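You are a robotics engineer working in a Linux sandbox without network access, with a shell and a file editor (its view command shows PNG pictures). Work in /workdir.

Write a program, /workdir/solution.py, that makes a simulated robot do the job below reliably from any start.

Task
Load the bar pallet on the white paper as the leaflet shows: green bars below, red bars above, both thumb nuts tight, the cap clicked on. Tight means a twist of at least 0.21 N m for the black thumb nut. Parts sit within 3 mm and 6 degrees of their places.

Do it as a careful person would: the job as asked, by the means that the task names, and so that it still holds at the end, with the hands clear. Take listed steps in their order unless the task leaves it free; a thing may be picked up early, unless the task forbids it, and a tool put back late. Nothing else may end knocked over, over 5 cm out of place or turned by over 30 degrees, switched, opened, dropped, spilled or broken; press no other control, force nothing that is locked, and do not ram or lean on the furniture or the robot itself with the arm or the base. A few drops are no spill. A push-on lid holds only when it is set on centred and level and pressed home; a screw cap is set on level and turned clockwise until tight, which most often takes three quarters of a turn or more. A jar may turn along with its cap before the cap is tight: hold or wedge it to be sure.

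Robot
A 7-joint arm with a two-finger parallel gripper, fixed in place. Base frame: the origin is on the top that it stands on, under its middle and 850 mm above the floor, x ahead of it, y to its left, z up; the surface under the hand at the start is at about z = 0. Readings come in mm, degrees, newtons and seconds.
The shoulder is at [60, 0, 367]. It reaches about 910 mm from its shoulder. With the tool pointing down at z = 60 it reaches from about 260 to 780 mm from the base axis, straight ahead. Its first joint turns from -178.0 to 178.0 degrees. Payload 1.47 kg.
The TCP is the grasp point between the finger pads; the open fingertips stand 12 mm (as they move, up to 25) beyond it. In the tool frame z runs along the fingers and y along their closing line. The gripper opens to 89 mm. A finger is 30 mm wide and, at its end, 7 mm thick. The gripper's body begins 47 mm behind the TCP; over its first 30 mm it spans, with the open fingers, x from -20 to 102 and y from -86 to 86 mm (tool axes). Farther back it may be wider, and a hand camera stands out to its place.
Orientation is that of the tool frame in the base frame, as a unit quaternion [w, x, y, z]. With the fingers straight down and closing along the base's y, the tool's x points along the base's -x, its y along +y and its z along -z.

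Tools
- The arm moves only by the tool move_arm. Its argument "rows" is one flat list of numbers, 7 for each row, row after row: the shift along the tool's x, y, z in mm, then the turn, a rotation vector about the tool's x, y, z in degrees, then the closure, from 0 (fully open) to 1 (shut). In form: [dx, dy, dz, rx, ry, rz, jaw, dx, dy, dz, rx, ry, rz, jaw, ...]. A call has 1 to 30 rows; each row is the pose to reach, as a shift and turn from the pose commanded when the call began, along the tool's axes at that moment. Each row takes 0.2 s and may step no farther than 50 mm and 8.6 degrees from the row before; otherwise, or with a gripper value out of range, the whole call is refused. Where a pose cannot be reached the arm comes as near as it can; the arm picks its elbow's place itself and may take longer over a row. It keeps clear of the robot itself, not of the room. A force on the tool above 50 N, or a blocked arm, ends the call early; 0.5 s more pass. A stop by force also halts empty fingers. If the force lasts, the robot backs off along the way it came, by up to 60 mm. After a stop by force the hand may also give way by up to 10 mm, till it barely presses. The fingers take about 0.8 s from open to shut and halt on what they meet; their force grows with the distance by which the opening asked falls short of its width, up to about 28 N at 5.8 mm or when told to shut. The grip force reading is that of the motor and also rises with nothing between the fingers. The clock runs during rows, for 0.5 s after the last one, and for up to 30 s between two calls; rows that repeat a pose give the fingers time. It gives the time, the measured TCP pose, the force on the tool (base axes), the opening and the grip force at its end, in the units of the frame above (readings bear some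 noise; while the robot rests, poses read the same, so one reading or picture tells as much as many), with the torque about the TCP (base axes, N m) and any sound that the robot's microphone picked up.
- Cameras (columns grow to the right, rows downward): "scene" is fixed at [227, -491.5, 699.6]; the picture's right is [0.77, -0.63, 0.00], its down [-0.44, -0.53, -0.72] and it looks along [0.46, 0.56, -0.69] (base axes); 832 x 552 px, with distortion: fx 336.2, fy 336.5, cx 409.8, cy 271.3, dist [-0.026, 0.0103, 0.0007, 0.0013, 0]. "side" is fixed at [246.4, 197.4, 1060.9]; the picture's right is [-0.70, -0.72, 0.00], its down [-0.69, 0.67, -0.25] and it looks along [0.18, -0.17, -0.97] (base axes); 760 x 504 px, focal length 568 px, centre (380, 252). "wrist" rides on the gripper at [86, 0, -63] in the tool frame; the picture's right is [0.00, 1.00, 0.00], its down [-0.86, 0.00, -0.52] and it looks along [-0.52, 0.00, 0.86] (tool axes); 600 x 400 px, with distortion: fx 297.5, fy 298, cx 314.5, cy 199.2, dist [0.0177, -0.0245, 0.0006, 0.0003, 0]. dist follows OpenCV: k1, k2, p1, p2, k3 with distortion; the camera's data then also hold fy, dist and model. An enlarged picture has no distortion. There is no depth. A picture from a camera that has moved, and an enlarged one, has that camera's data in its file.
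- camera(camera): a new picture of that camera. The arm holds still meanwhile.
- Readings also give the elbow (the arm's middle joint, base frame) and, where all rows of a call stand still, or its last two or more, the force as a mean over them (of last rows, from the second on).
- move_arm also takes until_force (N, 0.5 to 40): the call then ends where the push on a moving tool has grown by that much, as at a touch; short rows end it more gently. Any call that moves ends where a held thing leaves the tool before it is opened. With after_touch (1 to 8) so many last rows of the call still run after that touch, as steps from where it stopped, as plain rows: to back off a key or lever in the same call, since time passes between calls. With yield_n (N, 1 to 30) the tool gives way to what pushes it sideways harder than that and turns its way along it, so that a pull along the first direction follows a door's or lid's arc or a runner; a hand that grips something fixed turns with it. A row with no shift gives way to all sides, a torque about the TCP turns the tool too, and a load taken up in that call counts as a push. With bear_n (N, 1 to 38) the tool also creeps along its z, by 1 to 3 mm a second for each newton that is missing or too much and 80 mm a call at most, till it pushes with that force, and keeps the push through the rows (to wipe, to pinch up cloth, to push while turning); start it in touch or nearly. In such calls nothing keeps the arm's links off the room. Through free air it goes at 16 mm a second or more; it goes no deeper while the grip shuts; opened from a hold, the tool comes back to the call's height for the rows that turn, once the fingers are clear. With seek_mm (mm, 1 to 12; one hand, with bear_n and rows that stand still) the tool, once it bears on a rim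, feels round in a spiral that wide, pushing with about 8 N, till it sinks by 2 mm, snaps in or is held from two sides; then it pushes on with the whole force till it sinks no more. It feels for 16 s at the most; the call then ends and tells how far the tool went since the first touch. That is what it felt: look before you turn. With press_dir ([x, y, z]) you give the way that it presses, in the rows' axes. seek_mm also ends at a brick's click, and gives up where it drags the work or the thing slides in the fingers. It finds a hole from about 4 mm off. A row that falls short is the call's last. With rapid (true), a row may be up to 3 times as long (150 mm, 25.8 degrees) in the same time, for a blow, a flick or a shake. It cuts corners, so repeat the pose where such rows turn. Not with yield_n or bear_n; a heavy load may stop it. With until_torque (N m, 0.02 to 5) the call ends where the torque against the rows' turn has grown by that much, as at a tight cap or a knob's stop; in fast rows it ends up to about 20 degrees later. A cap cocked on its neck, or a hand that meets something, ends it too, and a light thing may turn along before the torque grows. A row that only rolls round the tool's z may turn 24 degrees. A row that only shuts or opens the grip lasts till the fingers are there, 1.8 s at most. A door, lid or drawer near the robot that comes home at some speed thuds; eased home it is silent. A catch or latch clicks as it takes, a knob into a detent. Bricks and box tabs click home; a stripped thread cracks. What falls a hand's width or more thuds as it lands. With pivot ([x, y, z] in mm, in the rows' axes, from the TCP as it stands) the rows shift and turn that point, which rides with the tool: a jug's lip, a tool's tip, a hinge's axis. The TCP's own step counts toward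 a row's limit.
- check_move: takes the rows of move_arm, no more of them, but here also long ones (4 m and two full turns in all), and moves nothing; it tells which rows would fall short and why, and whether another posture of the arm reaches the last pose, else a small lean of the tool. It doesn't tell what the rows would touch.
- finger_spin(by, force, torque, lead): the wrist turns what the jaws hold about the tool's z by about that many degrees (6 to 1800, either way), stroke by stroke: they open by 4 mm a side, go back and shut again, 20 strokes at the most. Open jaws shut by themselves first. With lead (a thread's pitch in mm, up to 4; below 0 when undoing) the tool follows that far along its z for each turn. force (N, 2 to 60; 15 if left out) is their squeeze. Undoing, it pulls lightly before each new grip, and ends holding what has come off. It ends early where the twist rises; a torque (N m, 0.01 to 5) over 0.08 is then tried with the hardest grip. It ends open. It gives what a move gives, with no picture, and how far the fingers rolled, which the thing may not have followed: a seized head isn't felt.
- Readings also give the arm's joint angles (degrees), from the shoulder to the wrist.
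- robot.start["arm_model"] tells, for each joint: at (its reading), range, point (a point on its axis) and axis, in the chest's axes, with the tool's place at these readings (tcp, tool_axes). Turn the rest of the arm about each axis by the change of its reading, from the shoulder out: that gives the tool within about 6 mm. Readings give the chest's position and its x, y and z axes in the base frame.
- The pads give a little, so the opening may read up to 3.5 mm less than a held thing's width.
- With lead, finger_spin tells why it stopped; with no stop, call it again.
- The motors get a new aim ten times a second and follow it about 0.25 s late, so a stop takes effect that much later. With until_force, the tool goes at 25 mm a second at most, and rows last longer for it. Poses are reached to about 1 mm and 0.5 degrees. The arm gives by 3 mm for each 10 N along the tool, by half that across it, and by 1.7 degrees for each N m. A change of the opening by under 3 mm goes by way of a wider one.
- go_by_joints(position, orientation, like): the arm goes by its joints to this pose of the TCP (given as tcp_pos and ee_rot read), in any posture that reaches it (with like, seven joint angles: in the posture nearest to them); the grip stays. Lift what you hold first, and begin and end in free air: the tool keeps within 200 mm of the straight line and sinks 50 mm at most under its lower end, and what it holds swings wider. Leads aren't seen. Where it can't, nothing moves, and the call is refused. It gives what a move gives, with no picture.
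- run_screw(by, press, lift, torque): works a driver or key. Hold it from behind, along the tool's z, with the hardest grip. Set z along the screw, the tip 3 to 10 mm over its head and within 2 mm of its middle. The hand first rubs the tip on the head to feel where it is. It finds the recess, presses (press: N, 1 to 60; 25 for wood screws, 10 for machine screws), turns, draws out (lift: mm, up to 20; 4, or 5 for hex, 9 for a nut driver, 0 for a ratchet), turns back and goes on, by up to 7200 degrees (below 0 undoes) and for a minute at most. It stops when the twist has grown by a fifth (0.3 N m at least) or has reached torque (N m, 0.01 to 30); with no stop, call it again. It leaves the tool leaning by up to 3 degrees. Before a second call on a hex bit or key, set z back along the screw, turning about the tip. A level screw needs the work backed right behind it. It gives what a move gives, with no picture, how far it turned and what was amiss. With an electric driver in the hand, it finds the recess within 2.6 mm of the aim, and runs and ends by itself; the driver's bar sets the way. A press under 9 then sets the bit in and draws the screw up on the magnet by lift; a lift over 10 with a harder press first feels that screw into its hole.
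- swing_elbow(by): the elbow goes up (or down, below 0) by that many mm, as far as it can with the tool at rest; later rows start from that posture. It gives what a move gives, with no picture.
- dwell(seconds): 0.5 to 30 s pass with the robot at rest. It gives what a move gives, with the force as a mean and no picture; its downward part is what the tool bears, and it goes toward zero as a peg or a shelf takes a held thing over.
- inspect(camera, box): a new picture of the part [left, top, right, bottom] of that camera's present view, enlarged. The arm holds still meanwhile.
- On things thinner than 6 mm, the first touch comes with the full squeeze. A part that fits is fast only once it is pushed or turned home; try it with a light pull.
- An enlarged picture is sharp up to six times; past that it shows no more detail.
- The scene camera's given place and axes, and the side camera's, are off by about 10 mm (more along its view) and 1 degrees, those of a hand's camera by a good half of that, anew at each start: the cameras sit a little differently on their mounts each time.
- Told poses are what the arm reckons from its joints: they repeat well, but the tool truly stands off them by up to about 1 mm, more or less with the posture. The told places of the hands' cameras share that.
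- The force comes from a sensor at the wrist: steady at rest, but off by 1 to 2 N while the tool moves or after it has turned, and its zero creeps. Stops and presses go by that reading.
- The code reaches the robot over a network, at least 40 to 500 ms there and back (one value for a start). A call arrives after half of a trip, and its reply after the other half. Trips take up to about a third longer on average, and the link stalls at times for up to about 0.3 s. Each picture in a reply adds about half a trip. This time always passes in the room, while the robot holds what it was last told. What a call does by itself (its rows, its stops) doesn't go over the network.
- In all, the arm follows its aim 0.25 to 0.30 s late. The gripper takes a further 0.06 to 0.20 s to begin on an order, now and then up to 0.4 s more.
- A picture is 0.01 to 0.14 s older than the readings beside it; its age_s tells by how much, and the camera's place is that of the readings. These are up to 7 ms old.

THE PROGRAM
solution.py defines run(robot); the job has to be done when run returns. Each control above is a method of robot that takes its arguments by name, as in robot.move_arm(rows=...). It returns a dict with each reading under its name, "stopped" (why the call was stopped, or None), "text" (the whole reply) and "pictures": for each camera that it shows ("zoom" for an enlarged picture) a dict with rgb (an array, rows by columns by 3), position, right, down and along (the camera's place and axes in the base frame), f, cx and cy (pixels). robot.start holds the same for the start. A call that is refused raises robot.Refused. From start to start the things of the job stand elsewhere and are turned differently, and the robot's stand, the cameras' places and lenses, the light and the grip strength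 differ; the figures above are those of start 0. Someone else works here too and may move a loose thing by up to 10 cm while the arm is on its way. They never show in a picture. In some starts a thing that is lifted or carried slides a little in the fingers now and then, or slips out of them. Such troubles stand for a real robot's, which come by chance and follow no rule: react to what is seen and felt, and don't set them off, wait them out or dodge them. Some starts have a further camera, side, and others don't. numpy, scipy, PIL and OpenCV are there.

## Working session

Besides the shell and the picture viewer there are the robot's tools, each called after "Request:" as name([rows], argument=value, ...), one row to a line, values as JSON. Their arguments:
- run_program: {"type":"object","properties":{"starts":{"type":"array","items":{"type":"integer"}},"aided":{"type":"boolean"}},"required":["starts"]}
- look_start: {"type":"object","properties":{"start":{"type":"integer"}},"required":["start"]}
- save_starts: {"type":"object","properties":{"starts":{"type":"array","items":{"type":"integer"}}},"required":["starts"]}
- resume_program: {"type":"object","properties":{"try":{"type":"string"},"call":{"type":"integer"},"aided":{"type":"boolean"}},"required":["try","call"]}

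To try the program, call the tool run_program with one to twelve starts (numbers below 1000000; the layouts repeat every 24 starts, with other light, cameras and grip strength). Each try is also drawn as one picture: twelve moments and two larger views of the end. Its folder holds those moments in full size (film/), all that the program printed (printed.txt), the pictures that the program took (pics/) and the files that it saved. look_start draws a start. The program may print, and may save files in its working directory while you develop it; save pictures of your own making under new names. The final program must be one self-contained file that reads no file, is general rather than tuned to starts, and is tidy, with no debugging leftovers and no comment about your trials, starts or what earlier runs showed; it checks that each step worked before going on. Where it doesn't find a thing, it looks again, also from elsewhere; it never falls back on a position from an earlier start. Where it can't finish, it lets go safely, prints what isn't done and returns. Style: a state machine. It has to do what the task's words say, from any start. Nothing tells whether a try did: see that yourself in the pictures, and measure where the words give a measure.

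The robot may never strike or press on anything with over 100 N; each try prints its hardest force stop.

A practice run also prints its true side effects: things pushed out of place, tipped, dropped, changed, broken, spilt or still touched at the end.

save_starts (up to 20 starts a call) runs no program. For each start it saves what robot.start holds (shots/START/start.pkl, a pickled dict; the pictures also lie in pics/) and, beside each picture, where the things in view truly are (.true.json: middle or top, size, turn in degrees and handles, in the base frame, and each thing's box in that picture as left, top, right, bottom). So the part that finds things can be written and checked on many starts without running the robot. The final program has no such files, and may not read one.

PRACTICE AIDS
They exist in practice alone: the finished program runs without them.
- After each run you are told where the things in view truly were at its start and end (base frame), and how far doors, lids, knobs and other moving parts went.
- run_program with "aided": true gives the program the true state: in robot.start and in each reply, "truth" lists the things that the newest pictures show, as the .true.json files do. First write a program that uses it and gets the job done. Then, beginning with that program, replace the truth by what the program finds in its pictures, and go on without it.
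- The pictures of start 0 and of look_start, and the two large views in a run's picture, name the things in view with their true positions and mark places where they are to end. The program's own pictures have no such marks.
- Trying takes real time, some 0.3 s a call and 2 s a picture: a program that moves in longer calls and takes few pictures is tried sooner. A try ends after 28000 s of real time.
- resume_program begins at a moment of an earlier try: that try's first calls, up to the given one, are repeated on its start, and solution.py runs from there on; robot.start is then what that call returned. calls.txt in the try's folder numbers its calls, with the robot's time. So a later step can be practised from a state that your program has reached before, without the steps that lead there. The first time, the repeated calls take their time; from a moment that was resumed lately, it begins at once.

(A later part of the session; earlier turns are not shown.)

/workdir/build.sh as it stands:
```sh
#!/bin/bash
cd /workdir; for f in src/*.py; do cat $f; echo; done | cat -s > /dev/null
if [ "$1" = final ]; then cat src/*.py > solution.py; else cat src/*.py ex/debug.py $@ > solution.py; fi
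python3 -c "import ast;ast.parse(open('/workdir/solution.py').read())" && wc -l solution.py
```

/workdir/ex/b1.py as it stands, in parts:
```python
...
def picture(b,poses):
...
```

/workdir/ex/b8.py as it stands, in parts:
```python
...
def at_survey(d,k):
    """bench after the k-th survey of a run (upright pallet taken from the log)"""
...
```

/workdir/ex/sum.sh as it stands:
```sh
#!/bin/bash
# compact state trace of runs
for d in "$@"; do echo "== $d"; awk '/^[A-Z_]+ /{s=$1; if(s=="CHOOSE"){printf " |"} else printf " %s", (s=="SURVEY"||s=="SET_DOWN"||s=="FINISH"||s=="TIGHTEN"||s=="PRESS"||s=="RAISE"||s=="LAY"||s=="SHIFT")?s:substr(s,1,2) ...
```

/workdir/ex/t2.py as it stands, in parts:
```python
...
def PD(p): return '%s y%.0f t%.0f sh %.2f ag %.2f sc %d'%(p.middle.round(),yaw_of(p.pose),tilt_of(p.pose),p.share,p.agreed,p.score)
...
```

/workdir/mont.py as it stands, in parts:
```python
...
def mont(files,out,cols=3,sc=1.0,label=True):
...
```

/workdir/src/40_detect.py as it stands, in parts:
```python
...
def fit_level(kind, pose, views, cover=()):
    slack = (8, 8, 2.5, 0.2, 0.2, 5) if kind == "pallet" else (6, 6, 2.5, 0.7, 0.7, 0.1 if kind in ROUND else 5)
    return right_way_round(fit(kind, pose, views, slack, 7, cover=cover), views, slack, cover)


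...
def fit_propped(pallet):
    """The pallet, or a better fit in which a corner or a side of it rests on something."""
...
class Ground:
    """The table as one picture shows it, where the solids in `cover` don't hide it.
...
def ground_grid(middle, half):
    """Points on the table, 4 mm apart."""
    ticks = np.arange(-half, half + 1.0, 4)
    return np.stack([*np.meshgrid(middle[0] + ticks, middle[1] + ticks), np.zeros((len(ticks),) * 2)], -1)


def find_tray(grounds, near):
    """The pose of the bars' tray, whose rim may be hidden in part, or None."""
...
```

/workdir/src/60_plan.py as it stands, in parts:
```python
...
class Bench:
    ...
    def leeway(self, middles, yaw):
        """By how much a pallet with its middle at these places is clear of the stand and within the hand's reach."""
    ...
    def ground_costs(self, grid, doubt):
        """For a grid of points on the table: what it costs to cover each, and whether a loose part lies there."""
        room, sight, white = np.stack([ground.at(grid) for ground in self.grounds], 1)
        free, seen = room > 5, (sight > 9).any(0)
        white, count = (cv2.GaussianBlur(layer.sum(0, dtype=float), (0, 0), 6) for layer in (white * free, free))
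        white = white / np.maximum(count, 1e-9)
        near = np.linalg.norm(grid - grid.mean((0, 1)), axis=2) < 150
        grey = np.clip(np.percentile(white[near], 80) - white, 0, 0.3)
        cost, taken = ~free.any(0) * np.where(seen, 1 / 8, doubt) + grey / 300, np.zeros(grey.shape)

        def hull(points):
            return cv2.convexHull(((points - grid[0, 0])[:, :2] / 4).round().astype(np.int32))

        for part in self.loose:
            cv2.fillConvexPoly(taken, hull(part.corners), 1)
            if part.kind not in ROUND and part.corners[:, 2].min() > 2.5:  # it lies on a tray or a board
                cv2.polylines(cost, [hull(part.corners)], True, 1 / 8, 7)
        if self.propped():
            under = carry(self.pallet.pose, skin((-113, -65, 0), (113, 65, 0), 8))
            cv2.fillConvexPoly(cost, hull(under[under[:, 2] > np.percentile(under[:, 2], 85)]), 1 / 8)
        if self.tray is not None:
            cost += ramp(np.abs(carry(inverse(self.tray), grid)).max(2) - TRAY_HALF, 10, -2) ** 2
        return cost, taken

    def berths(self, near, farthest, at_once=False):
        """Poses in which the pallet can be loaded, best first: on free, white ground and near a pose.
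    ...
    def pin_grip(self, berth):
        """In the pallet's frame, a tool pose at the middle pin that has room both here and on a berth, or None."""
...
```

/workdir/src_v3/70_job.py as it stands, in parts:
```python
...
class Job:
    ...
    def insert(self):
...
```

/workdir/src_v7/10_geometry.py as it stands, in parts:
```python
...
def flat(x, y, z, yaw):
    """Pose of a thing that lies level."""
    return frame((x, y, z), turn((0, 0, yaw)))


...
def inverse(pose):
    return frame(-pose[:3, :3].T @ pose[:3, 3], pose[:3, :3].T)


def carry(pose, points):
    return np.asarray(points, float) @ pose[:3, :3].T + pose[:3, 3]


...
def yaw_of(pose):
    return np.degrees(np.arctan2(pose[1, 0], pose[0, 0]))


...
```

Request:
resume_program(try="023_start78", call=83)

```text
start 78: the program ran to its end; ended at 470 s after 201 calls; force stops 0; side effects: none; picture: runs/026_start78/film.png
truly, at the start (base frame, mm): green anodised bar middle [325.0, -23.0, 17.0], turned -51.0 degrees; green anodised bar middle [431.0, -306.0, 13.0], turned -67.0 degrees; green anodised bar middle [392.0, -89.0, 17.0], turned -45.0 degrees; green anodised bar middle [427.0, -124.0, 17.0], turned -47.0 degrees; green anodised bar middle [588.0, -166.0, 13.0], turned -146.0 degrees; red anodised bar middle [597.0, 96.0, 13.0], turned 75.0 degrees; red anodised bar middle [450.0, 39.0, 17.0], turned -45.0 degrees; red anodised bar middle [485.0, 4.0, 17.0], turned -45.0 degrees; red anodised bar middle [716.0, -8.0, 13.0], turned -42.0 degrees; red anodised bar middle [556.0, -66.0, 17.0], turned -46.0 degrees; yellow divider middle [301.0, 441.0, 22.0], turned -47.0 degrees; white strap middle [472.0, 259.0, 20.0], turned -47.0 degrees; black thumb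 nut middle [334.0, 181.0, 9.0], turned -74.0 degrees; black thumb nut middle [275.0, 253.0, 8.0], turned -24.0 degrees; blue cap middle [174.0, 370.0, 9.0], turned -117.0 degrees; bar tray middle [438.0, -42.0, 5.0], turned -45.0 degrees
truly, at the end (base frame, mm): green anodised bar middle [291.0, -208.0, 13.0], turned 93.0 degrees; green anodised bar middle [431.0, -306.0, 13.0], turned -67.0 degrees; green anodised bar middle [392.0, -89.0, 17.0], turned -45.0 degrees; green anodised bar middle [427.0, -124.0, 17.0], turned -47.0 degrees; green anodised bar middle [588.0, -166.0, 13.0], turned -146.0 degrees; red anodised bar middle [597.0, 96.0, 13.0], turned 75.0 degrees; red anodised bar middle [450.0, 39.0, 17.0], turned -45.0 degrees; red anodised bar middle [485.0, 4.0, 17.0], turned -45.0 degrees; red anodised bar middle [716.0, -8.0, 13.0], turned -42.0 degrees; red anodised bar middle [556.0, -66.0, 17.0], turned -46.0 degrees; yellow divider middle [301.0, 441.0, 22.0], turned -47.0 degrees; white strap middle [472.0, 259.0, 20.0], turned -47.0 degrees; black thumb nut middle [337.0, -276.0, 8.0], turned -159.0 degrees; blue cap middle [174.0, 370.0, 9.0], turned -117.0 degrees; bar tray middle [439.0, -42.0, 5.0], turned -45.0 degrees; sheet of paper middle [204.0, 112.0, 2.0], its own corners [[30.0, 140.0, 0.0], [222.0, -63.0, 0.0], [376.0, 87.0, 6.0], [187.0, 287.0, 9.0]], 100% lying open
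```

```bash
cd /workdir; ex/sum.sh runs/026*; grep -v "^   #\|^    " runs/026_start78/log.txt | cut -c1-170 | head -40; sed -n '/^SHIFT/,/^SURVEY/p' runs/026_start78/log.txt | cut -c1-170 | head -40
```

```text
== runs/026_start78
 SURVEY |g AP PI AL IN AL AL IN AL AL IN AL IN AL IN AL AL IN AL IN AL IN AL SET_DOWN |g AP PI AL IN AL IN AL IN AL IN AL IN AL AL IN AL IN FINISH SET_DOWN
SURVEY 
  mount [-1.6, -3.4, 8.7, 0.1, -0.1, -0.4] pallet ('[261.  155.3   9.2] y131.7 t8.1', (0.93), 511)
CHOOSE 
  target green [325.  -22.6  15.7] y-140.8 t0.9 0.97 tool [314.5 -31.7  41.1] y-140.8 t0.9 cpu 2.8
APPROACH green
  target green [325.4 -22.5  15.4] y-141.1 t0.6 0.82 tool [314.7 -31.1  40.9] y-141.1 t0.6 cpu 2.7
PICK green
ALIGN green
  held [-13.5  -0.8  25.1  -0.   -0.1   0.1] 0.98
  pallet True [261.3 155.4   9.2] y131.7 t8.1 0.89
  pin 1 goal [293.9 128.4  60.2] y41.7 t8.2
INSERT green
ALIGN green
  held [-14.1  -1.1  20.3   0.9  -4.9   0. ] 0.99
  pallet True [261.  154.6   9.2] y131.3 t8.2 0.79
ALIGN green
  held [-14.    0.5  20.8   0.9  -4.9   0.1] 0.97
  pallet True [262.3 155.6   9.2] y132.0 t8.2 0.72
  pin 2 goal [249.  142.4  53.4] y-137.8 t3.4
INSERT green
ALIGN green
  held [-13.    0.6  19.5   0.    1.5   0.1] 0.97
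  pallet True [262.7 155.7   9.3] y131.9 t8.2 0.76
ALIGN green
  held [-12.9  -0.8  19.2  -0.    1.5   0.1] 0.99
  pallet True [262.3 155.5   9.3] y131.9 t8.2 0.87
  pin 1 goal [295.5 129.1  54.1] y42.0 t6.7
INSERT green
ALIGN green
  held [-13.   -0.7  18.9  -0.    1.4   0. ] 0.98
  pallet True [262.8 155.4   9.3] y132.2 t8.2 0.85
  pin 1 goal [296.1 129.3  53.9] y42.2 t6.8
INSERT green
ALIGN green
  held [-13.1  -0.8  19.1  -0.    1.3   0. ] 0.98
  pallet True [263.  155.4   9.4] y132.3 t8.2 0.86
  pin 1 goal [296.5 129.3  54.2] y42.3 t6.9
INSERT green
ALIGN green
ALIGN green
```

```bash
cd /workdir; cat ex/b1.py | head -40; cat > ex/f78d.py <<'E'
import sys; sys.path.insert(0,'/workdir'); sys.path.insert(0,'/workdir/ex')
from t2 import *
from b8 import at_survey, picture
b,V=at_survey('026_start78',0)
b.pallet=fit_propped(fit_level('pallet',flat(261,155,0,131.7),V)); print(PD(b.pallet))
b.grounds=[Ground(v,[p.points for p in b.loose+[b.pallet]]) for v in V]
b.tray=find_tray(b.grounds,b.stations[0]); print(b.tray is not None and b.tray[:2,3])
for far in (120,160):
    B=b.berths(b.pallet.pose,far)
    print(far,len(B),[(p[:2,3].round().tolist(),round(yaw_of(p)),b.pin_grip(p) is not None) for p in B[:8]])
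mont([picture(b,B[:2])],'tmp/a.png',1,2)
E
python3 ex/f78d.py
```

```text
import sys,glob; sys.path.insert(0,'/workdir'); sys.path.insert(0,'/workdir/ex')
from dev import *
from c1 import survey_of
def make(d):
    V,M,old=survey_of('runs/'+d); seen=[p for v in V for p in detect(v,[k for k in HALF if k not in ROUND]) if p.share>.3 and gap(p.middle,(60,0))<840]
    rough_mount(seen)
    parts=[Part(p.kind,p.pose) for p in distinct(seen) if p.share>.62]
    for reach in (5,3): fit_together(parts,V,(8,8,3,.7,.7,3),reach,mount_slack=(5,5,5,.7,.7,.7))
    n=int(d.split('start')[1]); b=Bench(Chain(start(n%24)))
    P=[p for p in parts if p.kind=='pallet' and p.share>.65 and p.score>150]
    b.pallet=max(P,key=lambda p:p.score) if P else find_tipped_pallet(V)
    b.loose=[p for p in parts if p.kind!='pallet' and p.share>.55 and p.agreed>.35]+[Part(k,frame(c)) for k in ROUND for c in truth(n,k)]
    pickle.dump((M,b.pallet.pose,[(p.kind,p.pose) for p in b.loose]),open('tmp/bench_%s.pkl'%d,'wb'))
def load(d):
    if not os.path.exists('tmp/bench_%s.pkl'%d): make(d)
    M0,pp,lo=pickle.load(open('tmp/bench_%s.pkl'%d,'rb')); V,M,_=survey_of('runs/'+d); M[:]=M0
    b=Bench(Chain(start(int(d.split('start')[1])%24))); b.pallet=Part('pallet',pp); b.loose=[Part(*a) for a in lo]
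    for p in b.loose+[b.pallet]: b.widen(p)
    b.stations=[np.array([400,-50,0.]),np.array([400,200,0.])]
    b.grounds=[Ground(v,[p.points for p in b.loose+[b.pallet]]) for v in V]
    return b,V
def picture(b,poses):
    g=np.stack([*np.meshgrid(np.arange(40,640,1.5),np.arange(450,-150,-1.5)),np.zeros((400,400))],-1)
    room,sight,white=np.stack([x.at(g) for x in b.grounds],1); free=room>5; bl=(sight>9).any(0)&~free.any(0)
    w=(white*free).sum(0)/np.maximum(free.sum(0),1); im=np.dstack([np.clip(np.exp(w)-16,0,255)]*3).astype(np.uint8); im[~free.any(0)]=(120,40,0); im[bl]=(0,0,200)
    px=lambda p:np.c_[(p[:,0]-40)/1.5,(450-p[:,1])/1.5].astype(np.int32)
    cv2.rectangle(im,*map(tuple,px(PLATE).tolist()),(0,200,255))
    for p in b.loose: cv2.polylines(im,[cv2.convexHull(px(p.corners))],True,(255,0,255))
    for T,c in zip(poses,((0,255,0),(255,255,0),(0,255,255))):
        cv2.polylines(im,[cv2.convexHull(px(Part('pallet',T).corners))],True,c)
        for q in px(carry(T,PINS)): cv2.circle(im,tuple(q.tolist()),3,c)
    return im
RUNS=['014_start6','014_start8','014_start12','014_start16','014_start21','016_start14']
if __name__=='__main__':
    ims=[]
    for d in RUNS:
        b,V=load(d); t=time.time(); B=b.berths(b.grounds,.4); print(d,b.pallet.middle.round(),round(yaw_of(b.pallet.pose)),round(tilt_of(b.pallet.pose)),'->',B[0][:2,3].round(),round(yaw_of(B[0])),[p.kind for p in b.lying_at(B[0],14)],'%.1fs'%(time.time()-t),flush=True)
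        ims.append(picture(b,B[:1]))
    mont(ims,'tmp/a.png',3)
[261. 156.   9.] y132 t8 sh 0.95 ag 0.72 sc 517
[436. -42.]
120 0 []
160 0 []
```

```bash
cd /workdir; cat >> ex/f78d.py <<'E'
grid=ground_grid(b.pallet.middle,280); cost,taken=b.ground_costs(grid,1/3000)
im=np.clip(cost*8*255,0,255).astype(np.uint8)[::-1]; im=cv2.resize(np.dstack([im,im,np.maximum(im,(taken[::-1]*120).astype(np.uint8))]),(400,400),interpolation=0)
mont([picture(b,[b.pallet.pose,flat(207,229,0,107)]),im],'tmp/a.png',2,1.6)
for q in (flat(207,229,0,107),flat(211,245,0,147),flat(215,215,0,110)):
    m=(np.abs(carry(inverse(q),grid))<(120,73,1)).all(2); print(cost[m].sum(),taken[m].sum(),b.leeway(q[:3,3],yaw_of(q)))
E
python3 ex/f78d.py
```

```text
[261. 156.   9.] y132 t8 sh 0.95 ag 0.72 sc 517
[436. -42.]
120 0 []
160 0 []
24.465281450476155 0.0 -2.84777803873331
31.305664464224613 0.0 42.87735861599258
26.5423947627323 0.0 -2.1620135587772324
```

View /workdir/tmp/a.png

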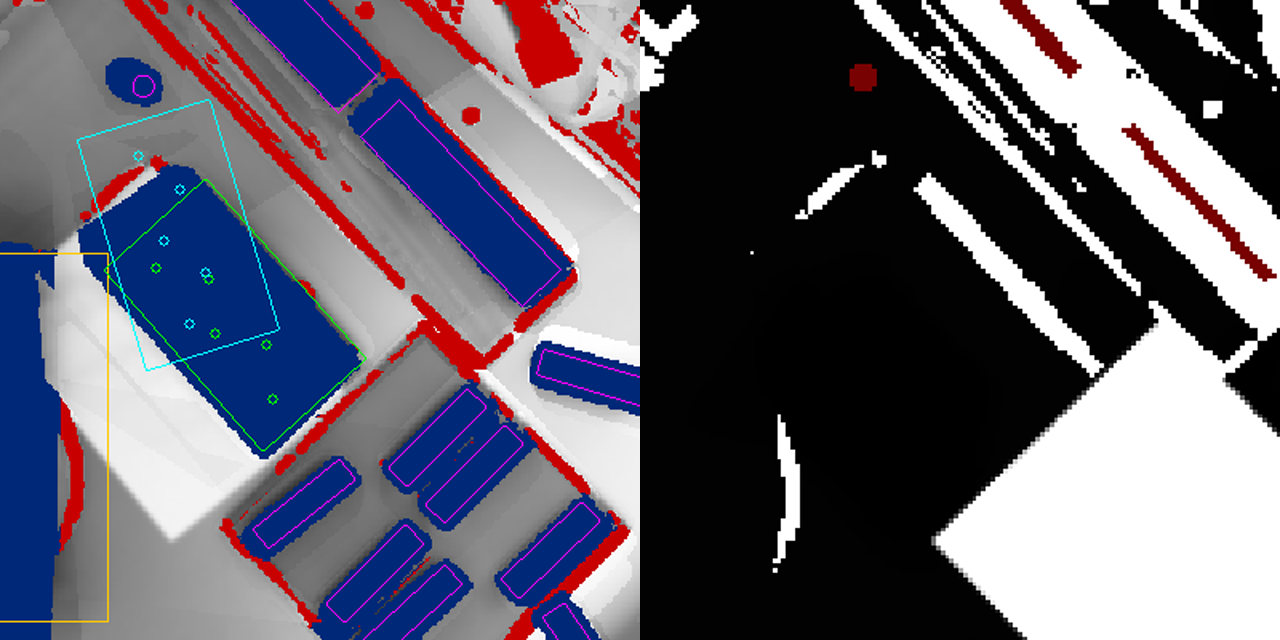

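```bash
cd /workdir; sed -i 's|np.percentile(under\[:, 2\], 85)\]), 1 / 8)|np.percentile(under[:, 2], 85)]), 1 / 25)|' src/60_plan.py; grep -n "percentile(under" src/60_plan.py; python3 ex/f78d.py; python3 - <<'E'
import sys; sys.path.insert(0,'/workdir'); sys.path.insert(0,'/workdir/ex')
from t2 import *
from b8 import at_survey, picture
b,V=at_survey('020_start8',1)
b.pallet=fit_propped(fit_level('pallet',b.pallet.pose,V)); print(PD(b.pallet))
b.tray=find_tray(b.grounds,b.stations[0]); print(b.tray is not None and b.tray[:2,3])
B=b.berths(b.pallet.pose,120); print([(p[:2,3].round().tolist(),round(yaw_of(p))) for p in B[:4]])
E
```

```text
189:            cv2.fillConvexPoly(cost, hull(under[under[:, 2] > np.percentile(under[:, 2], 85)]), 1 / 25)
[261. 156.   9.] y132 t8 sh 0.95 ag 0.72 sc 517
[436. -42.]
120 17 [([245.0, 156.0], 120, False), ([249.0, 152.0], 126, False), ([237.0, 172.0], 126, False), ([249.0, 168.0], 114, False), ([253.0, 152.0], 132, False), ([257.0, 172.0], 108, False), ([249.0, 184.0], 132, False), ([257.0, 164.0], 138, False)]
160 22 [([245.0, 156.0], 120, False), ([249.0, 152.0], 126, False), ([237.0, 172.0], 126, False), ([249.0, 168.0], 114, False), ([253.0, 152.0], 132, False), ([257.0, 172.0], 108, False), ([249.0, 184.0], 132, False), ([257.0, 164.0], 138, False)]
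13.670281450476155 0.0 -2.84777803873331
16.26066446422461 0.0 42.87735861599258
14.217394762732301 0.0 -2.1620135587772324
[264. 122.   3.] y107 t3 sh 0.93 ag 0.81 sc 749
[440. -46.]
[([244.0, 182.0], 113), ([240.0, 174.0], 119), ([240.0, 170.0], 125), ([248.0, 178.0], 131)]
```

```bash
cd /workdir; sed -i 's|np.percentile(under\[:, 2\], 85)\]), 1 / 25)|np.percentile(under[:, 2], 85)]), 1 / 8)|' src/60_plan.py; ./build.sh
```

```text
2223 solution.py
```

Request:
run_program(starts=[69,78,80,81,82,83,84,85,86,87,88,89])

```text
start 69: the program ran to its end; ended at 1164 s after 555 calls; force stops 0; side effects: none; picture: runs/027_start69/film.png
truly, at the start (base frame, mm): green anodised bar middle [321.0, -18.0, 17.0], turned -44.0 degrees; green anodised bar middle [356.0, -54.0, 17.0], turned -46.0 degrees; green anodised bar middle [392.0, -89.0, 17.0], turned -45.0 degrees; green anodised bar middle [427.0, -124.0, 17.0], turned -47.0 degrees; green anodised bar middle [343.0, -237.0, 13.0], turned 65.0 degrees; red anodised bar middle [416.0, 74.0, 16.0], turned -45.0 degrees; red anodised bar middle [609.0, 116.0, 13.0], turned 63.0 degrees; red anodised bar middle [485.0, 4.0, 17.0], turned -45.0 degrees; red anodised bar middle [520.0, -31.0, 17.0], turned -43.0 degrees; red anodised bar middle [586.0, -176.0, 13.0], turned 125.0 degrees; yellow divider middle [298.0, 448.0, 22.0], turned -45.0 degrees; white strap middle [475.0, 272.0, 20.0], turned -45.0 degrees; black thumb nut middle [225.0, 309.0, 8.0], turned 157.0 degrees; black thumb nut middle [354.0, 254.0, 13.0], turned 177.0 degrees; blue cap middle [354.0, 573.0, 9.0], turned 129.0 degrees; bar pallet middle [318.0, 89.0, 53.0], turned -36.0 degrees
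truly, at the end (base frame, mm): green anodised bar middle [269.0, 107.0, 25.0], turned 121.0 degrees; green anodised bar middle [203.0, 212.0, 29.0], turned -52.0 degrees; green anodised bar middle [246.0, 142.0, 25.0], turned -58.0 degrees; green anodised bar middle [225.0, 176.0, 25.0], turned 121.0 degrees; green anodised bar middle [291.0, 72.0, 25.0], turned -57.0 degrees; red anodised bar middle [270.0, 106.0, 59.0], turned 124.0 degrees; red anodised bar middle [247.0, 141.0, 60.0], turned -58.0 degrees; red anodised bar middle [225.0, 176.0, 61.0], turned 122.0 degrees; red anodised bar middle [204.0, 211.0, 61.0], turned -58.0 degrees; red anodised bar middle [291.0, 72.0, 58.0], turned -58.0 degrees; yellow divider middle [248.0, 142.0, 45.0], turned -58.0 degrees; white strap middle [247.0, 142.0, 77.0], turned -58.0 degrees; black thumb nut middle [192.0, 203.0, 90.0], turned -92.0 degrees; black thumb nut middle [354.0, 254.0, 13.0], turned 177.0 degrees; bar pallet middle [247.0, 142.0, 46.0], turned -58.0 degrees; sheet of paper middle [200.0, 117.0, 1.0], its own corners [[27.0, 151.0, 0.0], [211.0, -58.0, 17.0], [373.0, 83.0, 0.0], [189.0, 293.0, 1.0]], 100% lying open
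truly, parts that move: feeder ram slides from 0 (shut) to 124 (open) mm: 0 at the start, 0 to 0 on the way, 0 at the end
Not done. Still to put on: 2 x nut, 1 x cap

start 78: the program ran to its end; ended at 1420 s after 676 calls; force stops 0; side effects: none; picture: runs/027_start78/film.png
truly, at the start (base frame, mm): green anodised bar middle [325.0, -23.0, 17.0], turned -51.0 degrees; green anodised bar middle [431.0, -306.0, 13.0], turned -67.0 degrees; green anodised bar middle [392.0, -89.0, 17.0], turned -45.0 degrees; green anodised bar middle [427.0, -124.0, 17.0], turned -47.0 degrees; green anodised bar middle [588.0, -166.0, 13.0], turned -146.0 degrees; red anodised bar middle [597.0, 96.0, 13.0], turned 75.0 degrees; red anodised bar middle [450.0, 39.0, 17.0], turned -45.0 degrees; red anodised bar middle [485.0, 4.0, 17.0], turned -45.0 degrees; red anodised bar middle [716.0, -8.0, 13.0], turned -42.0 degrees; red anodised bar middle [556.0, -66.0, 17.0], turned -46.0 degrees; yellow divider middle [301.0, 441.0, 22.0], turned -47.0 degrees; white strap middle [472.0, 259.0, 20.0], turned -47.0 degrees; black thumb nut middle [334.0, 181.0, 9.0], turned -74.0 degrees; black thumb nut middle [275.0, 253.0, 8.0], turned -24.0 degrees; blue cap middle [174.0, 370.0, 9.0], turned -117.0 degrees; bar tray middle [438.0, -42.0, 5.0], turned -45.0 degrees
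truly, at the end (base frame, mm): green anodised bar middle [238.0, 203.0, 25.0], turned 129.0 degrees; green anodised bar middle [264.0, 171.0, 25.0], turned -52.0 degrees; green anodised bar middle [314.0, 105.0, 25.0], turned -53.0 degrees; green anodised bar middle [288.0, 138.0, 25.0], turned 127.0 degrees; green anodised bar middle [213.0, 235.0, 25.0], turned -53.0 degrees; red anodised bar middle [214.0, 236.0, 58.0], turned -53.0 degrees; red anodised bar middle [289.0, 138.0, 58.0], turned 125.0 degrees; red anodised bar middle [239.0, 203.0, 58.0], turned 129.0 degrees; red anodised bar middle [313.0, 105.0, 58.0], turned -53.0 degrees; red anodised bar middle [263.0, 171.0, 58.0], turned -52.0 degrees; yellow divider middle [264.0, 171.0, 43.0], turned -53.0 degrees; white strap middle [263.0, 171.0, 74.0], turned -53.0 degrees; black thumb nut middle [303.0, 97.0, 86.0], turned 22.0 degrees; black thumb nut middle [203.0, 227.0, 86.0], turned -22.0 degrees; blue cap middle [253.0, 162.0, 88.0], turned -134.0 degrees; bar pallet middle [264.0, 171.0, 46.0], turned -53.0 degrees
Done: the pallet is loaded, both nuts are tight and the cap has clicked on.

start 80: the program ran to its end; ended at 1462 s after 781 calls; force stops 0; side effects: none; picture: runs/027_start80/film.png
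truly, at the start (base frame, mm): green anodised bar middle [327.0, -23.0, 17.0], turned -53.0 degrees; green anodised bar middle [356.0, -54.0, 17.0], turned -46.0 degrees; green anodised bar middle [383.0, -283.0, 13.0], turned 176.0 degrees; green anodised bar middle [427.0, -124.0, 17.0], turned -47.0 degrees; green anodised bar middle [491.0, -136.0, 17.0], turned -45.0 degrees; red anodised bar middle [414.0, 75.0, 16.0], turned -46.0 degrees; red anodised bar middle [411.0, 212.0, 21.0], turned -56.0 degrees; red anodised bar middle [485.0, 4.0, 17.0], turned -45.0 degrees; red anodised bar middle [520.0, -31.0, 17.0], turned -43.0 degrees; red anodised bar middle [613.0, -147.0, 13.0], turned -78.0 degrees; yellow divider middle [282.0, 444.0, 22.0], turned -45.0 degrees; white strap middle [498.0, 306.0, 12.0], turned -45.0 degrees; black thumb nut middle [432.0, 185.0, 16.0], turned -152.0 degrees; black thumb nut middle [616.0, 109.0, 8.0], turned -5.0 degrees; blue cap middle [118.0, 312.0, 9.0], turned -45.0 degrees; bar tray middle [438.0, -42.0, 5.0], turned -45.0 degrees
truly, at the end (base frame, mm): green anodised bar middle [286.0, 125.0, 25.0], turned 132.0 degrees; green anodised bar middle [205.0, 218.0, 25.0], turned -49.0 degrees; green anodised bar middle [233.0, 188.0, 25.0], turned 132.0 degrees; green anodised bar middle [259.0, 157.0, 25.0], turned -49.0 degrees; green anodised bar middle [313.0, 94.0, 25.0], turned -49.0 degrees; red anodised bar middle [232.0, 188.0, 58.0], turned 129.0 degrees; red anodised bar middle [260.0, 157.0, 58.0], turned -49.0 degrees; red anodised bar middle [286.0, 126.0, 58.0], turned 133.0 degrees; red anodised bar middle [314.0, 94.0, 58.0], turned -49.0 degrees; red anodised bar middle [206.0, 218.0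, 58.0], turned -49.0 degrees; yellow divider middle [260.0, 157.0, 43.0], turned -49.0 degrees; white strap middle [260.0, 157.0, 74.0], turned -49.0 degrees; black thumb nut middle [303.0, 86.0, 86.0], turned -172.0 degrees; black thumb nut middle [195.0, 209.0, 86.0], turned -52.0 degrees; blue cap middle [249.0, 147.0, 90.0], turned -28.0 degrees; bar pallet middle [260.0, 157.0, 46.0], turned -49.0 degrees
truly, parts that move: feeder ram slides from 0 (shut) to 124 (open) mm: 0 at the start, 0 to 0 on the way, 0 at the end
Done: the pallet is loaded, both nuts are tight and the cap has clicked on.

start 81: the program ran to its end; ended at 1039 s after 492 calls; force stops 0; side effects: none; picture: runs/027_start81/film.png
truly, at the start (base frame, mm): green anodised bar middle [260.0, -214.0, 17.0], turned -179.0 degrees; green anodised bar middle [-56.0, -209.0, 13.0], turned 16.0 degrees; green anodised bar middle [160.0, -214.0, 17.0], turned 180.0 degrees; green anodised bar middle [110.0, -214.0, 17.0], turned 178.0 degrees; green anodised bar middle [-30.0, -469.0, 13.0], turned -124.0 degrees; red anodised bar middle [260.0, -346.0, 17.0], turned 179.0 degrees; red anodised bar middle [71.0, -502.0, 13.0], turned -164.0 degrees; red anodised bar middle [197.0, -490.0, 13.0], turned -21.0 degrees; red anodised bar middle [110.0, -346.0, 17.0], turned -178.0 degrees; red anodised bar middle [60.0, -346.0, 17.0], turned 179.0 degrees; yellow divider middle [615.0, -513.0, 22.0], turned 180.0 degrees; white strap middle [365.0, -513.0, 20.0], turned 180.0 degrees; black thumb nut middle [445.0, -372.0, 8.0], turned 137.0 degrees; black thumb nut middle [502.0, -351.0, 8.0], turned 82.0 degrees; blue cap middle [341.0, -357.0, 9.0], turned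 -35.0 degrees; bar tray middle [160.0, -280.0, 5.0], turned 180.0 degrees
truly, at the end (base frame, mm): green anodised bar middle [453.0, -218.0, 25.0], turned -180.0 degrees; green anodised bar middle [493.0, -217.0, 25.0], turned 2.0 degrees; green anodised bar middle [371.0, -219.0, 25.0], turned -179.0 degrees; green anodised bar middle [534.0, -216.0, 25.0], turned -179.0 degrees; green anodised bar middle [412.0, -219.0, 25.0], turned 0.0 degrees; red anodised bar middle [412.0, -219.0, 58.0], turned 2.0 degrees; red anodised bar middle [535.0, -216.0, 58.0], turned -177.0 degrees; red anodised bar middle [493.0, -218.0, 58.0], turned 1.0 degrees; red anodised bar middle [371.0, -219.0, 58.0], turned -179.0 degrees; red anodised bar middle [453.0, -218.0, 58.0], turned -180.0 degrees; yellow divider middle [453.0, -219.0, 43.0], turned -179.0 degrees; white strap middle [453.0, -218.0, 74.0], turned -179.0 degrees; black thumb nut middle [534.0, -203.0, 86.0], turned -74.0 degrees; black thumb nut middle [370.0, -206.0, 86.0], turned 82.0 degrees; blue cap middle [452.0, -204.0, 88.0], turned -32.0 degrees; bar pallet middle [452.0, -218.0, 46.0], turned -179.0 degrees
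Done: the pallet is loaded, both nuts are tight and the cap has clicked on.

start 82: the program ran to its end; ended at 1157 s after 539 calls; force stops 0; side effects: none; picture: runs/027_start82/film.png
truly, at the start (base frame, mm): green anodised bar middle [260.0, -214.0, 17.0], turned -179.0 degrees; green anodised bar middle [210.0, -214.0, 17.0], turned 179.0 degrees; green anodised bar middle [160.0, -214.0, 17.0], turned -180.0 degrees; green anodised bar middle [110.0, -214.0, 17.0], turned 178.0 degrees; green anodised bar middle [-33.0, -344.0, 13.0], turned -58.0 degrees; red anodised bar middle [571.0, -366.0, 13.0], turned 122.0 degrees; red anodised bar middle [109.0, -429.0, 13.0], turned -90.0 degrees; red anodised bar middle [160.0, -346.0, 17.0], turned -180.0 degrees; red anodised bar middle [110.0, -346.0, 17.0], turned -178.0 degrees; red anodised bar middle [204.0, -498.0, 13.0], turned 174.0 degrees; yellow divider middle [615.0, -513.0, 22.0], turned -180.0 degrees; white strap middle [365.0, -513.0, 20.0], turned -180.0 degrees; black thumb nut middle [419.0, -370.0, 8.0], turned 102.0 degrees; black thumb nut middle [273.0, -398.0, 12.0], turned 70.0 degrees; blue cap middle [294.0, -446.0, 17.0], turned -114.0 degrees; desk computer middle [-225.0, -323.0, 224.0], turned 180.0 degrees
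truly, at the end (base frame, mm): green anodised bar middle [410.0, -216.0, 25.0], turned -5.0 degrees; green anodised bar middle [492.0, -221.0, 25.0], turned -3.0 degrees; green anodised bar middle [369.0, -213.0, 25.0], turned 176.0 degrees; green anodised bar middle [533.0, -224.0, 25.0], turned 176.0 degrees; green anodised bar middle [451.0, -218.0, 25.0], turned 175.0 degrees; red anodised bar middle [533.0, -224.0, 58.0], turned 176.0 degrees; red anodised bar middle [410.0, -217.0, 58.0], turned -2.0 degrees; red anodised bar middle [369.0, -213.0, 58.0], turned 176.0 degrees; red anodised bar middle [451.0, -218.0, 58.0], turned 175.0 degrees; red anodised bar middle [492.0, -222.0, 58.0], turned -2.0 degrees; yellow divider middle [451.0, -219.0, 43.0], turned 176.0 degrees; white strap middle [451.0, -219.0, 74.0], turned 176.0 degrees; black thumb nut middle [370.0, -199.0, 86.0], turned -84.0 degrees; black thumb nut middle [534.0, -210.0, 86.0], turned 149.0 degrees; blue cap middle [452.0, -205.0, 88.0], turned -114.0 degrees; bar pallet middle [451.0, -219.0, 46.0], turned 176.0 degrees
Done: the pallet is loaded, both nuts are tight and the cap has clicked on.

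start 83: the program ran to its end; ended at 1114 s after 518 calls; force stops 0; side effects: none; picture: runs/027_start83/film.png
truly, at the start (base frame, mm): green anodised bar middle [334.0, 44.0, 17.0], turned -133.0 degrees; green anodised bar middle [300.0, 8.0, 17.0], turned -135.0 degrees; green anodised bar middle [265.0, -28.0, 17.0], turned -134.0 degrees; green anodised bar middle [230.0, -64.0, 17.0], turned -136.0 degrees; green anodised bar middle [177.0, -227.0, 13.0], turned -179.0 degrees; red anodised bar middle [429.0, -48.0, 17.0], turned -135.0 degrees; red anodised bar middle [395.0, -84.0, 17.0], turned -133.0 degrees; red anodised bar middle [455.0, -252.0, 13.0], turned -74.0 degrees; red anodised bar middle [325.0, -156.0, 17.0], turned -132.0 degrees; red anodised bar middle [291.0, -192.0, 17.0], turned -135.0 degrees; yellow divider middle [798.0, 64.0, 22.0], turned -135.0 degrees; white strap middle [621.0, -112.0, 20.0], turned -135.0 degrees; black thumb nut middle [583.0, 61.0, 8.0], turned 173.0 degrees; black thumb nut middle [640.0, 142.0, 8.0], turned 22.0 degrees; blue cap middle [519.0, -11.0, 9.0], turned 102.0 degrees; bar tray middle [312.0, -74.0, 5.0], turned -134.0 degrees
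truly, at the end (base frame, mm): green anodised bar middle [444.0, 135.0, 25.0], turned 43.0 degrees; green anodised bar middle [474.0, 164.0, 25.0], turned -136.0 degrees; green anodised bar middle [533.0, 221.0, 25.0], turned -136.0 degrees; green anodised bar middle [415.0, 107.0, 25.0], turned -136.0 degrees; green anodised bar middle [503.0, 193.0, 25.0], turned 45.0 degrees; red anodised bar middle [444.0, 135.0, 58.0], turned 45.0 degrees; red anodised bar middle [503.0, 192.0, 58.0], turned 46.0 degrees; red anodised bar middle [415.0, 107.0, 58.0], turned -135.0 degrees; red anodised bar middle [474.0, 164.0, 58.0], turned -136.0 degrees; red anodised bar middle [532.0, 221.0, 58.0], turned -136.0 degrees; yellow divider middle [474.0, 164.0, 43.0], turned -136.0 degrees; white strap middle [474.0, 164.0, 74.0], turned -136.0 degrees; black thumb nut middle [523.0, 231.0, 86.0], turned -174.0 degrees; black thumb nut middle [405.0, 117.0, 86.0], turned -175.0 degrees; blue cap middle [464.0, 174.0, 88.0], turned 96.0 degrees; bar pallet middle [474.0, 164.0, 46.0], turned -136.0 degrees
Done: the pallet is loaded, both nuts are tight and the cap has clicked on.

start 84: the program ran to its end; ended at 1740 s after 762 calls; force stops 0; side effects: none; picture: runs/027_start84/film.png
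truly, at the start (base frame, mm): green anodised bar middle [321.0, -18.0, 17.0], turned -44.0 degrees; green anodised bar middle [356.0, -54.0, 17.0], turned -46.0 degrees; green anodised bar middle [539.0, -197.0, 13.0], turned 161.0 degrees; green anodised bar middle [465.0, -156.0, 17.0], turned -56.0 degrees; green anodised bar middle [697.0, -23.0, 13.0], turned -178.0 degrees; red anodised bar middle [416.0, 75.0, 16.0], turned -46.0 degrees; red anodised bar middle [450.0, 40.0, 17.0], turned -44.0 degrees; red anodised bar middle [485.0, 4.0, 17.0], turned -45.0 degrees; red anodised bar middle [520.0, -31.0, 17.0], turned -43.0 degrees; red anodised bar middle [615.0, 84.0, 13.0], turned -131.0 degrees; yellow divider middle [281.0, 444.0, 22.0], turned -45.0 degrees; white strap middle [458.0, 267.0, 20.0], turned -45.0 degrees; black thumb nut middle [322.0, 251.0, 8.0], turned -97.0 degrees; black thumb nut middle [109.0, 310.0, 8.0], turned -29.0 degrees; blue cap middle [337.0, 214.0, 10.0], turned -136.0 degrees; bar tray middle [438.0, -42.0, 5.0], turned -45.0 degrees
truly, at the end (base frame, mm): green anodised bar middle [271.0, 113.0, 25.0], turned -64.0 degrees; green anodised bar middle [235.0, 187.0, 25.0], turned -64.0 degrees; green anodised bar middle [253.0, 150.0, 25.0], turned 115.0 degrees; green anodised bar middle [217.0, 223.0, 25.0], turned 117.0 degrees; green anodised bar middle [199.0, 260.0, 25.0], turned -64.0 degrees; red anodised bar middle [235.0, 186.0, 58.0], turned -64.0 degrees; red anodised bar middle [217.0, 224.0, 58.0], turned 114.0 degrees; red anodised bar middle [253.0, 151.0, 58.0], turned 115.0 degrees; red anodised bar middle [200.0, 260.0, 58.0], turned -64.0 degrees; red anodised bar middle [271.0, 112.0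, 58.0], turned -64.0 degrees; yellow divider middle [236.0, 187.0, 43.0], turned -64.0 degrees; white strap middle [235.0, 187.0, 74.0], turned -64.0 degrees; black thumb nut middle [258.0, 107.0, 86.0], turned -137.0 degrees; black thumb nut middle [187.0, 254.0, 86.0], turned 55.0 degrees; blue cap middle [223.0, 181.0, 88.0], turned 47.0 degrees; bar pallet middle [235.0, 187.0, 46.0], turned -64.0 degrees
truly, parts that move: feeder ram slides from 0 (shut) to 124 (open) mm: 0 at the start, 0 to 0 on the way, 0 at the end
Done: the pallet is loaded, both nuts are tight and the cap has clicked on.

start 85: the program ran to its end; ended at 1054 s after 539 calls; force stops 0; side effects: none; picture: runs/027_start85/film.png
truly, at the start (base frame, mm): green anodised bar middle [214.0, 260.0, 17.0], turned -89.0 degrees; green anodised bar middle [324.0, 47.0, 17.0], turned 92.0 degrees; green anodised bar middle [214.0, 160.0, 17.0], turned -90.0 degrees; green anodised bar middle [214.0, 110.0, 17.0], turned -92.0 degrees; green anodised bar middle [191.0, -16.0, 13.0], turned -127.0 degrees; red anodised bar middle [361.0, 474.0, 13.0], turned 20.0 degrees; red anodised bar middle [494.0, 128.0, 13.0], turned -14.0 degrees; red anodised bar middle [346.0, 160.0, 17.0], turned -90.0 degrees; red anodised bar middle [358.0, 246.0, 17.0], turned -135.0 degrees; red anodised bar middle [356.0, -53.0, 13.0], turned 111.0 degrees; yellow divider middle [519.0, 609.0, 22.0], turned -90.0 degrees; white strap middle [520.0, 359.0, 20.0], turned -90.0 degrees; black thumb nut middle [361.0, 588.0, 8.0], turned -26.0 degrees; black thumb nut middle [447.0, 304.0, 16.0], turned 44.0 degrees; blue cap middle [400.0, 377.0, 9.0], turned -97.0 degrees;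 bar pallet middle [218.0, 452.0, 46.0], turned -90.0 degrees
truly, at the end (base frame, mm): green anodised bar middle [221.0, 414.0, 25.0], turned 86.0 degrees; green anodised bar middle [226.0, 496.0, 25.0], turned 88.0 degrees; green anodised bar middle [224.0, 454.0, 25.0], turned -93.0 degrees; green anodised bar middle [220.0, 373.0, 25.0], turned -93.0 degrees; green anodised bar middle [228.0, 536.0, 25.0], turned -93.0 degrees; red anodised bar middle [219.0, 373.0, 58.0], turned -93.0 degrees; red anodised bar middle [227.0, 496.0, 58.0], turned 88.0 degrees; red anodised bar middle [224.0, 455.0, 58.0], turned -94.0 degrees; red anodised bar middle [222.0, 414.0, 58.0], turned 87.0 degrees; red anodised bar middle [229.0, 537.0, 58.0], turned -93.0 degrees; yellow divider middle [224.0, 455.0, 43.0], turned -94.0 degrees; white strap middle [225.0, 455.0, 74.0], turned -93.0 degrees; black thumb nut middle [215.0, 537.0, 86.0], turned 179.0 degrees; black thumb nut middle [205.0, 374.0, 86.0], turned 40.0 degrees; blue cap middle [210.0, 456.0, 88.0], turned -132.0 degrees; bar pallet middle [224.0, 455.0, 46.0], turned -93.0 degrees
Done: the pallet is loaded, both nuts are tight and the cap has clicked on.

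start 86: the program ran to its end; ended at 1418 s after 680 calls; force stops 0; side effects: none; picture: runs/027_start86/film.png
truly, at the start (base frame, mm): green anodised bar middle [194.0, -109.0, 17.0], turned -134.0 degrees; green anodised bar middle [158.0, -144.0, 17.0], turned -136.0 degrees; green anodised bar middle [123.0, -180.0, 17.0], turned -135.0 degrees; green anodised bar middle [88.0, -215.0, 17.0], turned -137.0 degrees; green anodised bar middle [52.0, -250.0, 17.0], turned -134.0 degrees; red anodised bar middle [287.0, -202.0, 17.0], turned -136.0 degrees; red anodised bar middle [252.0, -238.0, 17.0], turned -134.0 degrees; red anodised bar middle [173.0, -322.0, 17.0], turned 179.0 degrees; red anodised bar middle [280.0, -448.0, 13.0], turned -40.0 degrees; red anodised bar middle [16.0, -354.0, 13.0], turned 170.0 degrees; yellow divider middle [656.0, -69.0, 22.0], turned -135.0 degrees; white strap middle [479.0, -246.0, 20.0], turned -135.0 degrees; black thumb nut middle [477.0, -36.0, 8.0], turned 47.0 degrees; black thumb nut middle [394.0, -155.0, 8.0], turned -34.0 degrees; blue cap middle [485.0, 106.0, 9.0], turned -45.0 degrees; strap board middle [548.0, -138.0, 8.0], turned -135.0 degrees
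truly, at the end (base frame, mm): green anodised bar middle [324.0, -22.0, 25.0], turned 34.0 degrees; green anodised bar middle [290.0, -45.0, 25.0], turned -145.0 degrees; green anodised bar middle [424.0, 49.0, 25.0], turned -145.0 degrees; green anodised bar middle [357.0, 2.0, 25.0], turned -144.0 degrees; green anodised bar middle [391.0, 25.0, 25.0], turned 36.0 degrees; red anodised bar middle [290.0, -45.0, 58.0], turned -145.0 degrees; red anodised bar middle [325.0, -22.0, 58.0], turned 35.0 degrees; red anodised bar middle [391.0, 25.0, 58.0], turned 35.0 degrees; red anodised bar middle [425.0, 49.0, 58.0], turned -144.0 degrees; red anodised bar middle [357.0, 2.0, 58.0], turned -143.0 degrees; yellow divider middle [357.0, 2.0, 43.0], turned -145.0 degrees; white strap middle [358.0, 2.0, 74.0], turned -145.0 degrees; black thumb nut middle [417.0, 60.0, 86.0], turned 82.0 degrees; black thumb nut middle [282.0, -34.0, 86.0], turned -93.0 degrees; blue cap middle [350.0, 13.0, 89.0], turned -35.0 degrees; bar pallet middle [358.0, 2.0, 47.0], turned -145.0 degrees
truly, parts that move: feeder ram slides from 0 (shut) to 124 (open) mm: 0 at the start, 0 to 0 on the way, 0 at the end
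Done: the pallet is loaded, both nuts are tight and the cap has clicked on.

start 87: the program ran to its end; ended at 1058 s after 490 calls; force stops 0; side effects: none; picture: runs/027_start87/film.png
truly, at the start (base frame, mm): green anodised bar middle [349.0, 205.0, 13.0], turned 175.0 degrees; green anodised bar middle [214.0, 10.0, 17.0], turned -91.0 degrees; green anodised bar middle [214.0, -40.0, 17.0], turned -90.0 degrees; green anodised bar middle [126.0, -255.0, 13.0], turned 108.0 degrees; green anodised bar middle [258.0, -257.0, 13.0], turned -97.0 degrees; red anodised bar middle [561.0, -48.0, 13.0], turned 50.0 degrees; red anodised bar middle [347.0, 43.0, 17.0], turned -38.0 degrees; red anodised bar middle [346.0, -40.0, 17.0], turned -90.0 degrees; red anodised bar middle [346.0, -90.0, 17.0], turned -88.0 degrees; red anodised bar middle [346.0, -140.0, 17.0], turned -91.0 degrees; yellow divider middle [513.0, 415.0, 22.0], turned -90.0 degrees; white strap middle [513.0, 165.0, 20.0], turned -90.0 degrees; black thumb nut middle [438.0, 465.0, 16.0], turned -115.0 degrees; black thumb nut middle [410.0, 393.0, 9.0], turned 47.0 degrees; blue cap middle [457.0, 343.0, 17.0], turned -174.0 degrees; desk computer middle [323.0, -425.0, 224.0], turned -90.0 degrees
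truly, at the end (base frame, mm): green anodised bar middle [216.0, 297.0, 25.0], turned 91.0 degrees; green anodised bar middle [216.0, 175.0, 25.0], turned -90.0 degrees; green anodised bar middle [217.0, 337.0, 25.0], turned -90.0 degrees; green anodised bar middle [216.0, 215.0, 25.0], turned 89.0 degrees; green anodised bar middle [216.0, 256.0, 25.0], turned -89.0 degrees; red anodised bar middle [216.0, 256.0, 57.0], turned -92.0 degrees; red anodised bar middle [216.0, 297.0, 58.0], turned 90.0 degrees; red anodised bar middle [216.0, 174.0, 57.0], turned -89.0 degrees; red anodised bar middle [217.0, 338.0, 58.0], turned -89.0 degrees; red anodised bar middle [217.0, 215.0, 57.0], turned 88.0 degrees; yellow divider middle [217.0, 256.0, 43.0], turned -90.0 degrees; white strap middle [217.0, 257.0, 74.0], turned -90.0 degrees; black thumb nut middle [203.0, 174.0, 86.0], turned 33.0 degrees; black thumb nut middle [203.0, 338.0, 86.0], turned 170.0 degrees; blue cap middle [203.0, 256.0, 88.0], turned 120.0 degrees; bar pallet middle [217.0, 256.0, 46.0], turned -90.0 degrees
truly, parts that move: feeder ram slides from 0 (shut) to 124 (open) mm: 0 at the start, 0 to 0 on the way, 0 at the end
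Done: the pallet is loaded, both nuts are tight and the cap has clicked on.

start 88: the program ran to its end; ended at 1887 s after 930 calls; force stops 0; side effects: paper was pushed out of place; picture: runs/027_start88/film.png
truly, at the start (base frame, mm): green anodised bar middle [296.0, -39.0, 17.0], turned -44.0 degrees; green anodised bar middle [547.0, -190.0, 13.0], turned 114.0 degrees; green anodised bar middle [366.0, -111.0, 17.0], turned -45.0 degrees; green anodised bar middle [401.0, -146.0, 17.0], turned -47.0 degrees; green anodised bar middle [436.0, -182.0, 17.0], turned -44.0 degrees; red anodised bar middle [391.0, 53.0, 16.0], turned -47.0 degrees; red anodised bar middle [425.0, 18.0, 17.0], turned -44.0 degrees; red anodised bar middle [460.0, -18.0, 17.0], turned -45.0 degrees; red anodised bar middle [282.0, 249.0, 13.0], turned 95.0 degrees; red anodised bar middle [664.0, -63.0, 13.0], turned -136.0 degrees; yellow divider middle [282.0, 445.0, 22.0], turned -45.0 degrees; white strap middle [459.0, 268.0, 20.0], turned -45.0 degrees; black thumb nut middle [207.0, 428.0, 16.0], turned -89.0 degrees; black thumb nut middle [549.0, 70.0, 8.0], turned 100.0 degrees; blue cap middle [346.0, 233.0, 9.0], turned 21.0 degrees; bar pallet middle [331.0, 97.0, 55.0], turned -58.0 degrees
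truly, at the end (base frame, mm): green anodised bar middle [225.0, 65.0, 25.0], turned -89.0 degrees; green anodised bar middle [223.0, 229.0, 25.0], turned -90.0 degrees; green anodised bar middle [224.0, 107.0, 25.0], turned 90.0 degrees; green anodised bar middle [223.0, 188.0, 25.0], turned 91.0 degrees; green anodised bar middle [224.0, 147.0, 25.0], turned -88.0 degrees; red anodised bar middle [225.0, 106.0, 58.0], turned 93.0 degrees; red anodised bar middle [223.0, 229.0, 58.0], turned -89.0 degrees; red anodised bar middle [224.0, 188.0, 58.0], turned 90.0 degrees; red anodised bar middle [224.0, 66.0, 58.0], turned -89.0 degrees; red anodised bar middle [224.0, 147.0, 58.0], turned -89.0 degrees; yellow divider middle [224.0, 147.0, 43.0], turned -89.0 degrees; white strap middle [224.0, 147.0, 74.0], turned -89.0 degrees; black thumb nut middle [210.0, 229.0, 86.0], turned -5.0 degrees; black thumb nut middle [466.0, 128.0, 13.0], turned -67.0 degrees; blue cap middle [346.0, 233.0, 9.0], turned 21.0 degrees; pallet leaflet middle [565.0, 389.0, 133.0], turned -46.0 degrees
truly, parts that move: feeder ram slides from 0 (shut) to 124 (open) mm: 0 at the start, 0 to 0 on the way, 0 at the end
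Not done. Still to put on: 1 x nut, 1 x cap

start 89: the program ran to its end; ended at 1353 s after 640 calls; force stops 0; side effects: none; picture: runs/027_start89/film.png
truly, at the start (base frame, mm): green anodised bar middle [348.0, 294.0, 13.0], turned 3.0 degrees; green anodised bar middle [214.0, 110.0, 17.0], turned -91.0 degrees; green anodised bar middle [214.0, 60.0, 17.0], turned -90.0 degrees; green anodised bar middle [506.0, -104.0, 13.0], turned 103.0 degrees; green anodised bar middle [214.0, -40.0, 17.0], turned -89.0 degrees; red anodised bar middle [346.0, 160.0, 17.0], turned -91.0 degrees; red anodised bar middle [469.0, 12.0, 13.0], turned 170.0 degrees; red anodised bar middle [180.0, -129.0, 13.0], turned -30.0 degrees; red anodised bar middle [346.0, 10.0, 17.0], turned -88.0 degrees; red anodised bar middle [313.0, -94.0, 13.0], turned 90.0 degrees; yellow divider middle [513.0, 515.0, 22.0], turned -90.0 degrees; white strap middle [513.0, 265.0, 20.0], turned -90.0 degrees; black thumb nut middle [416.0, 419.0, 13.0], turned -84.0 degrees; black thumb nut middle [375.0, 485.0, 8.0], turned -83.0 degrees; blue cap middle [509.0, 100.0, 9.0], turned -56.0 degrees; bar tray middle [280.0, 60.0, 5.0], turned -90.0 degrees
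truly, at the end (base frame, mm): green anodised bar middle [217.0, 310.0, 25.0], turned 87.0 degrees; green anodised bar middle [218.0, 393.0, 25.0], turned 89.0 degrees; green anodised bar middle [220.0, 434.0, 25.0], turned -92.0 degrees; green anodised bar middle [217.0, 351.0, 25.0], turned -93.0 degrees; green anodised bar middle [215.0, 270.0, 25.0], turned -92.0 degrees; red anodised bar middle [215.0, 269.0, 58.0], turned -92.0 degrees; red anodised bar middle [216.0, 310.0, 58.0], turned 90.0 degrees; red anodised bar middle [220.0, 433.0, 58.0], turned -92.0 degrees; red anodised bar middle [217.0, 351.0, 58.0], turned -93.0 degrees; red anodised bar middle [219.0, 392.0, 58.0], turned 90.0 degrees; yellow divider middle [218.0, 351.0, 43.0], turned -92.0 degrees; white strap middle [218.0, 352.0, 74.0], turned -92.0 degrees; black thumb nut middle [201.0, 270.0, 86.0], turned -101.0 degrees; black thumb nut middle [206.0, 434.0, 86.0], turned 0.0 degrees; blue cap middle [204.0, 352.0, 88.0], turned -146.0 degrees; bar pallet middle [218.0, 351.0, 46.0], turned -92.0 degrees
truly, parts that move: feeder ram slides from 0 (shut) to 124 (open) mm: 0 at the start, 0 to 0 on the way, 0 at the end
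Done: the pallet is loaded, both nuts are tight and the cap has clicked on.
```

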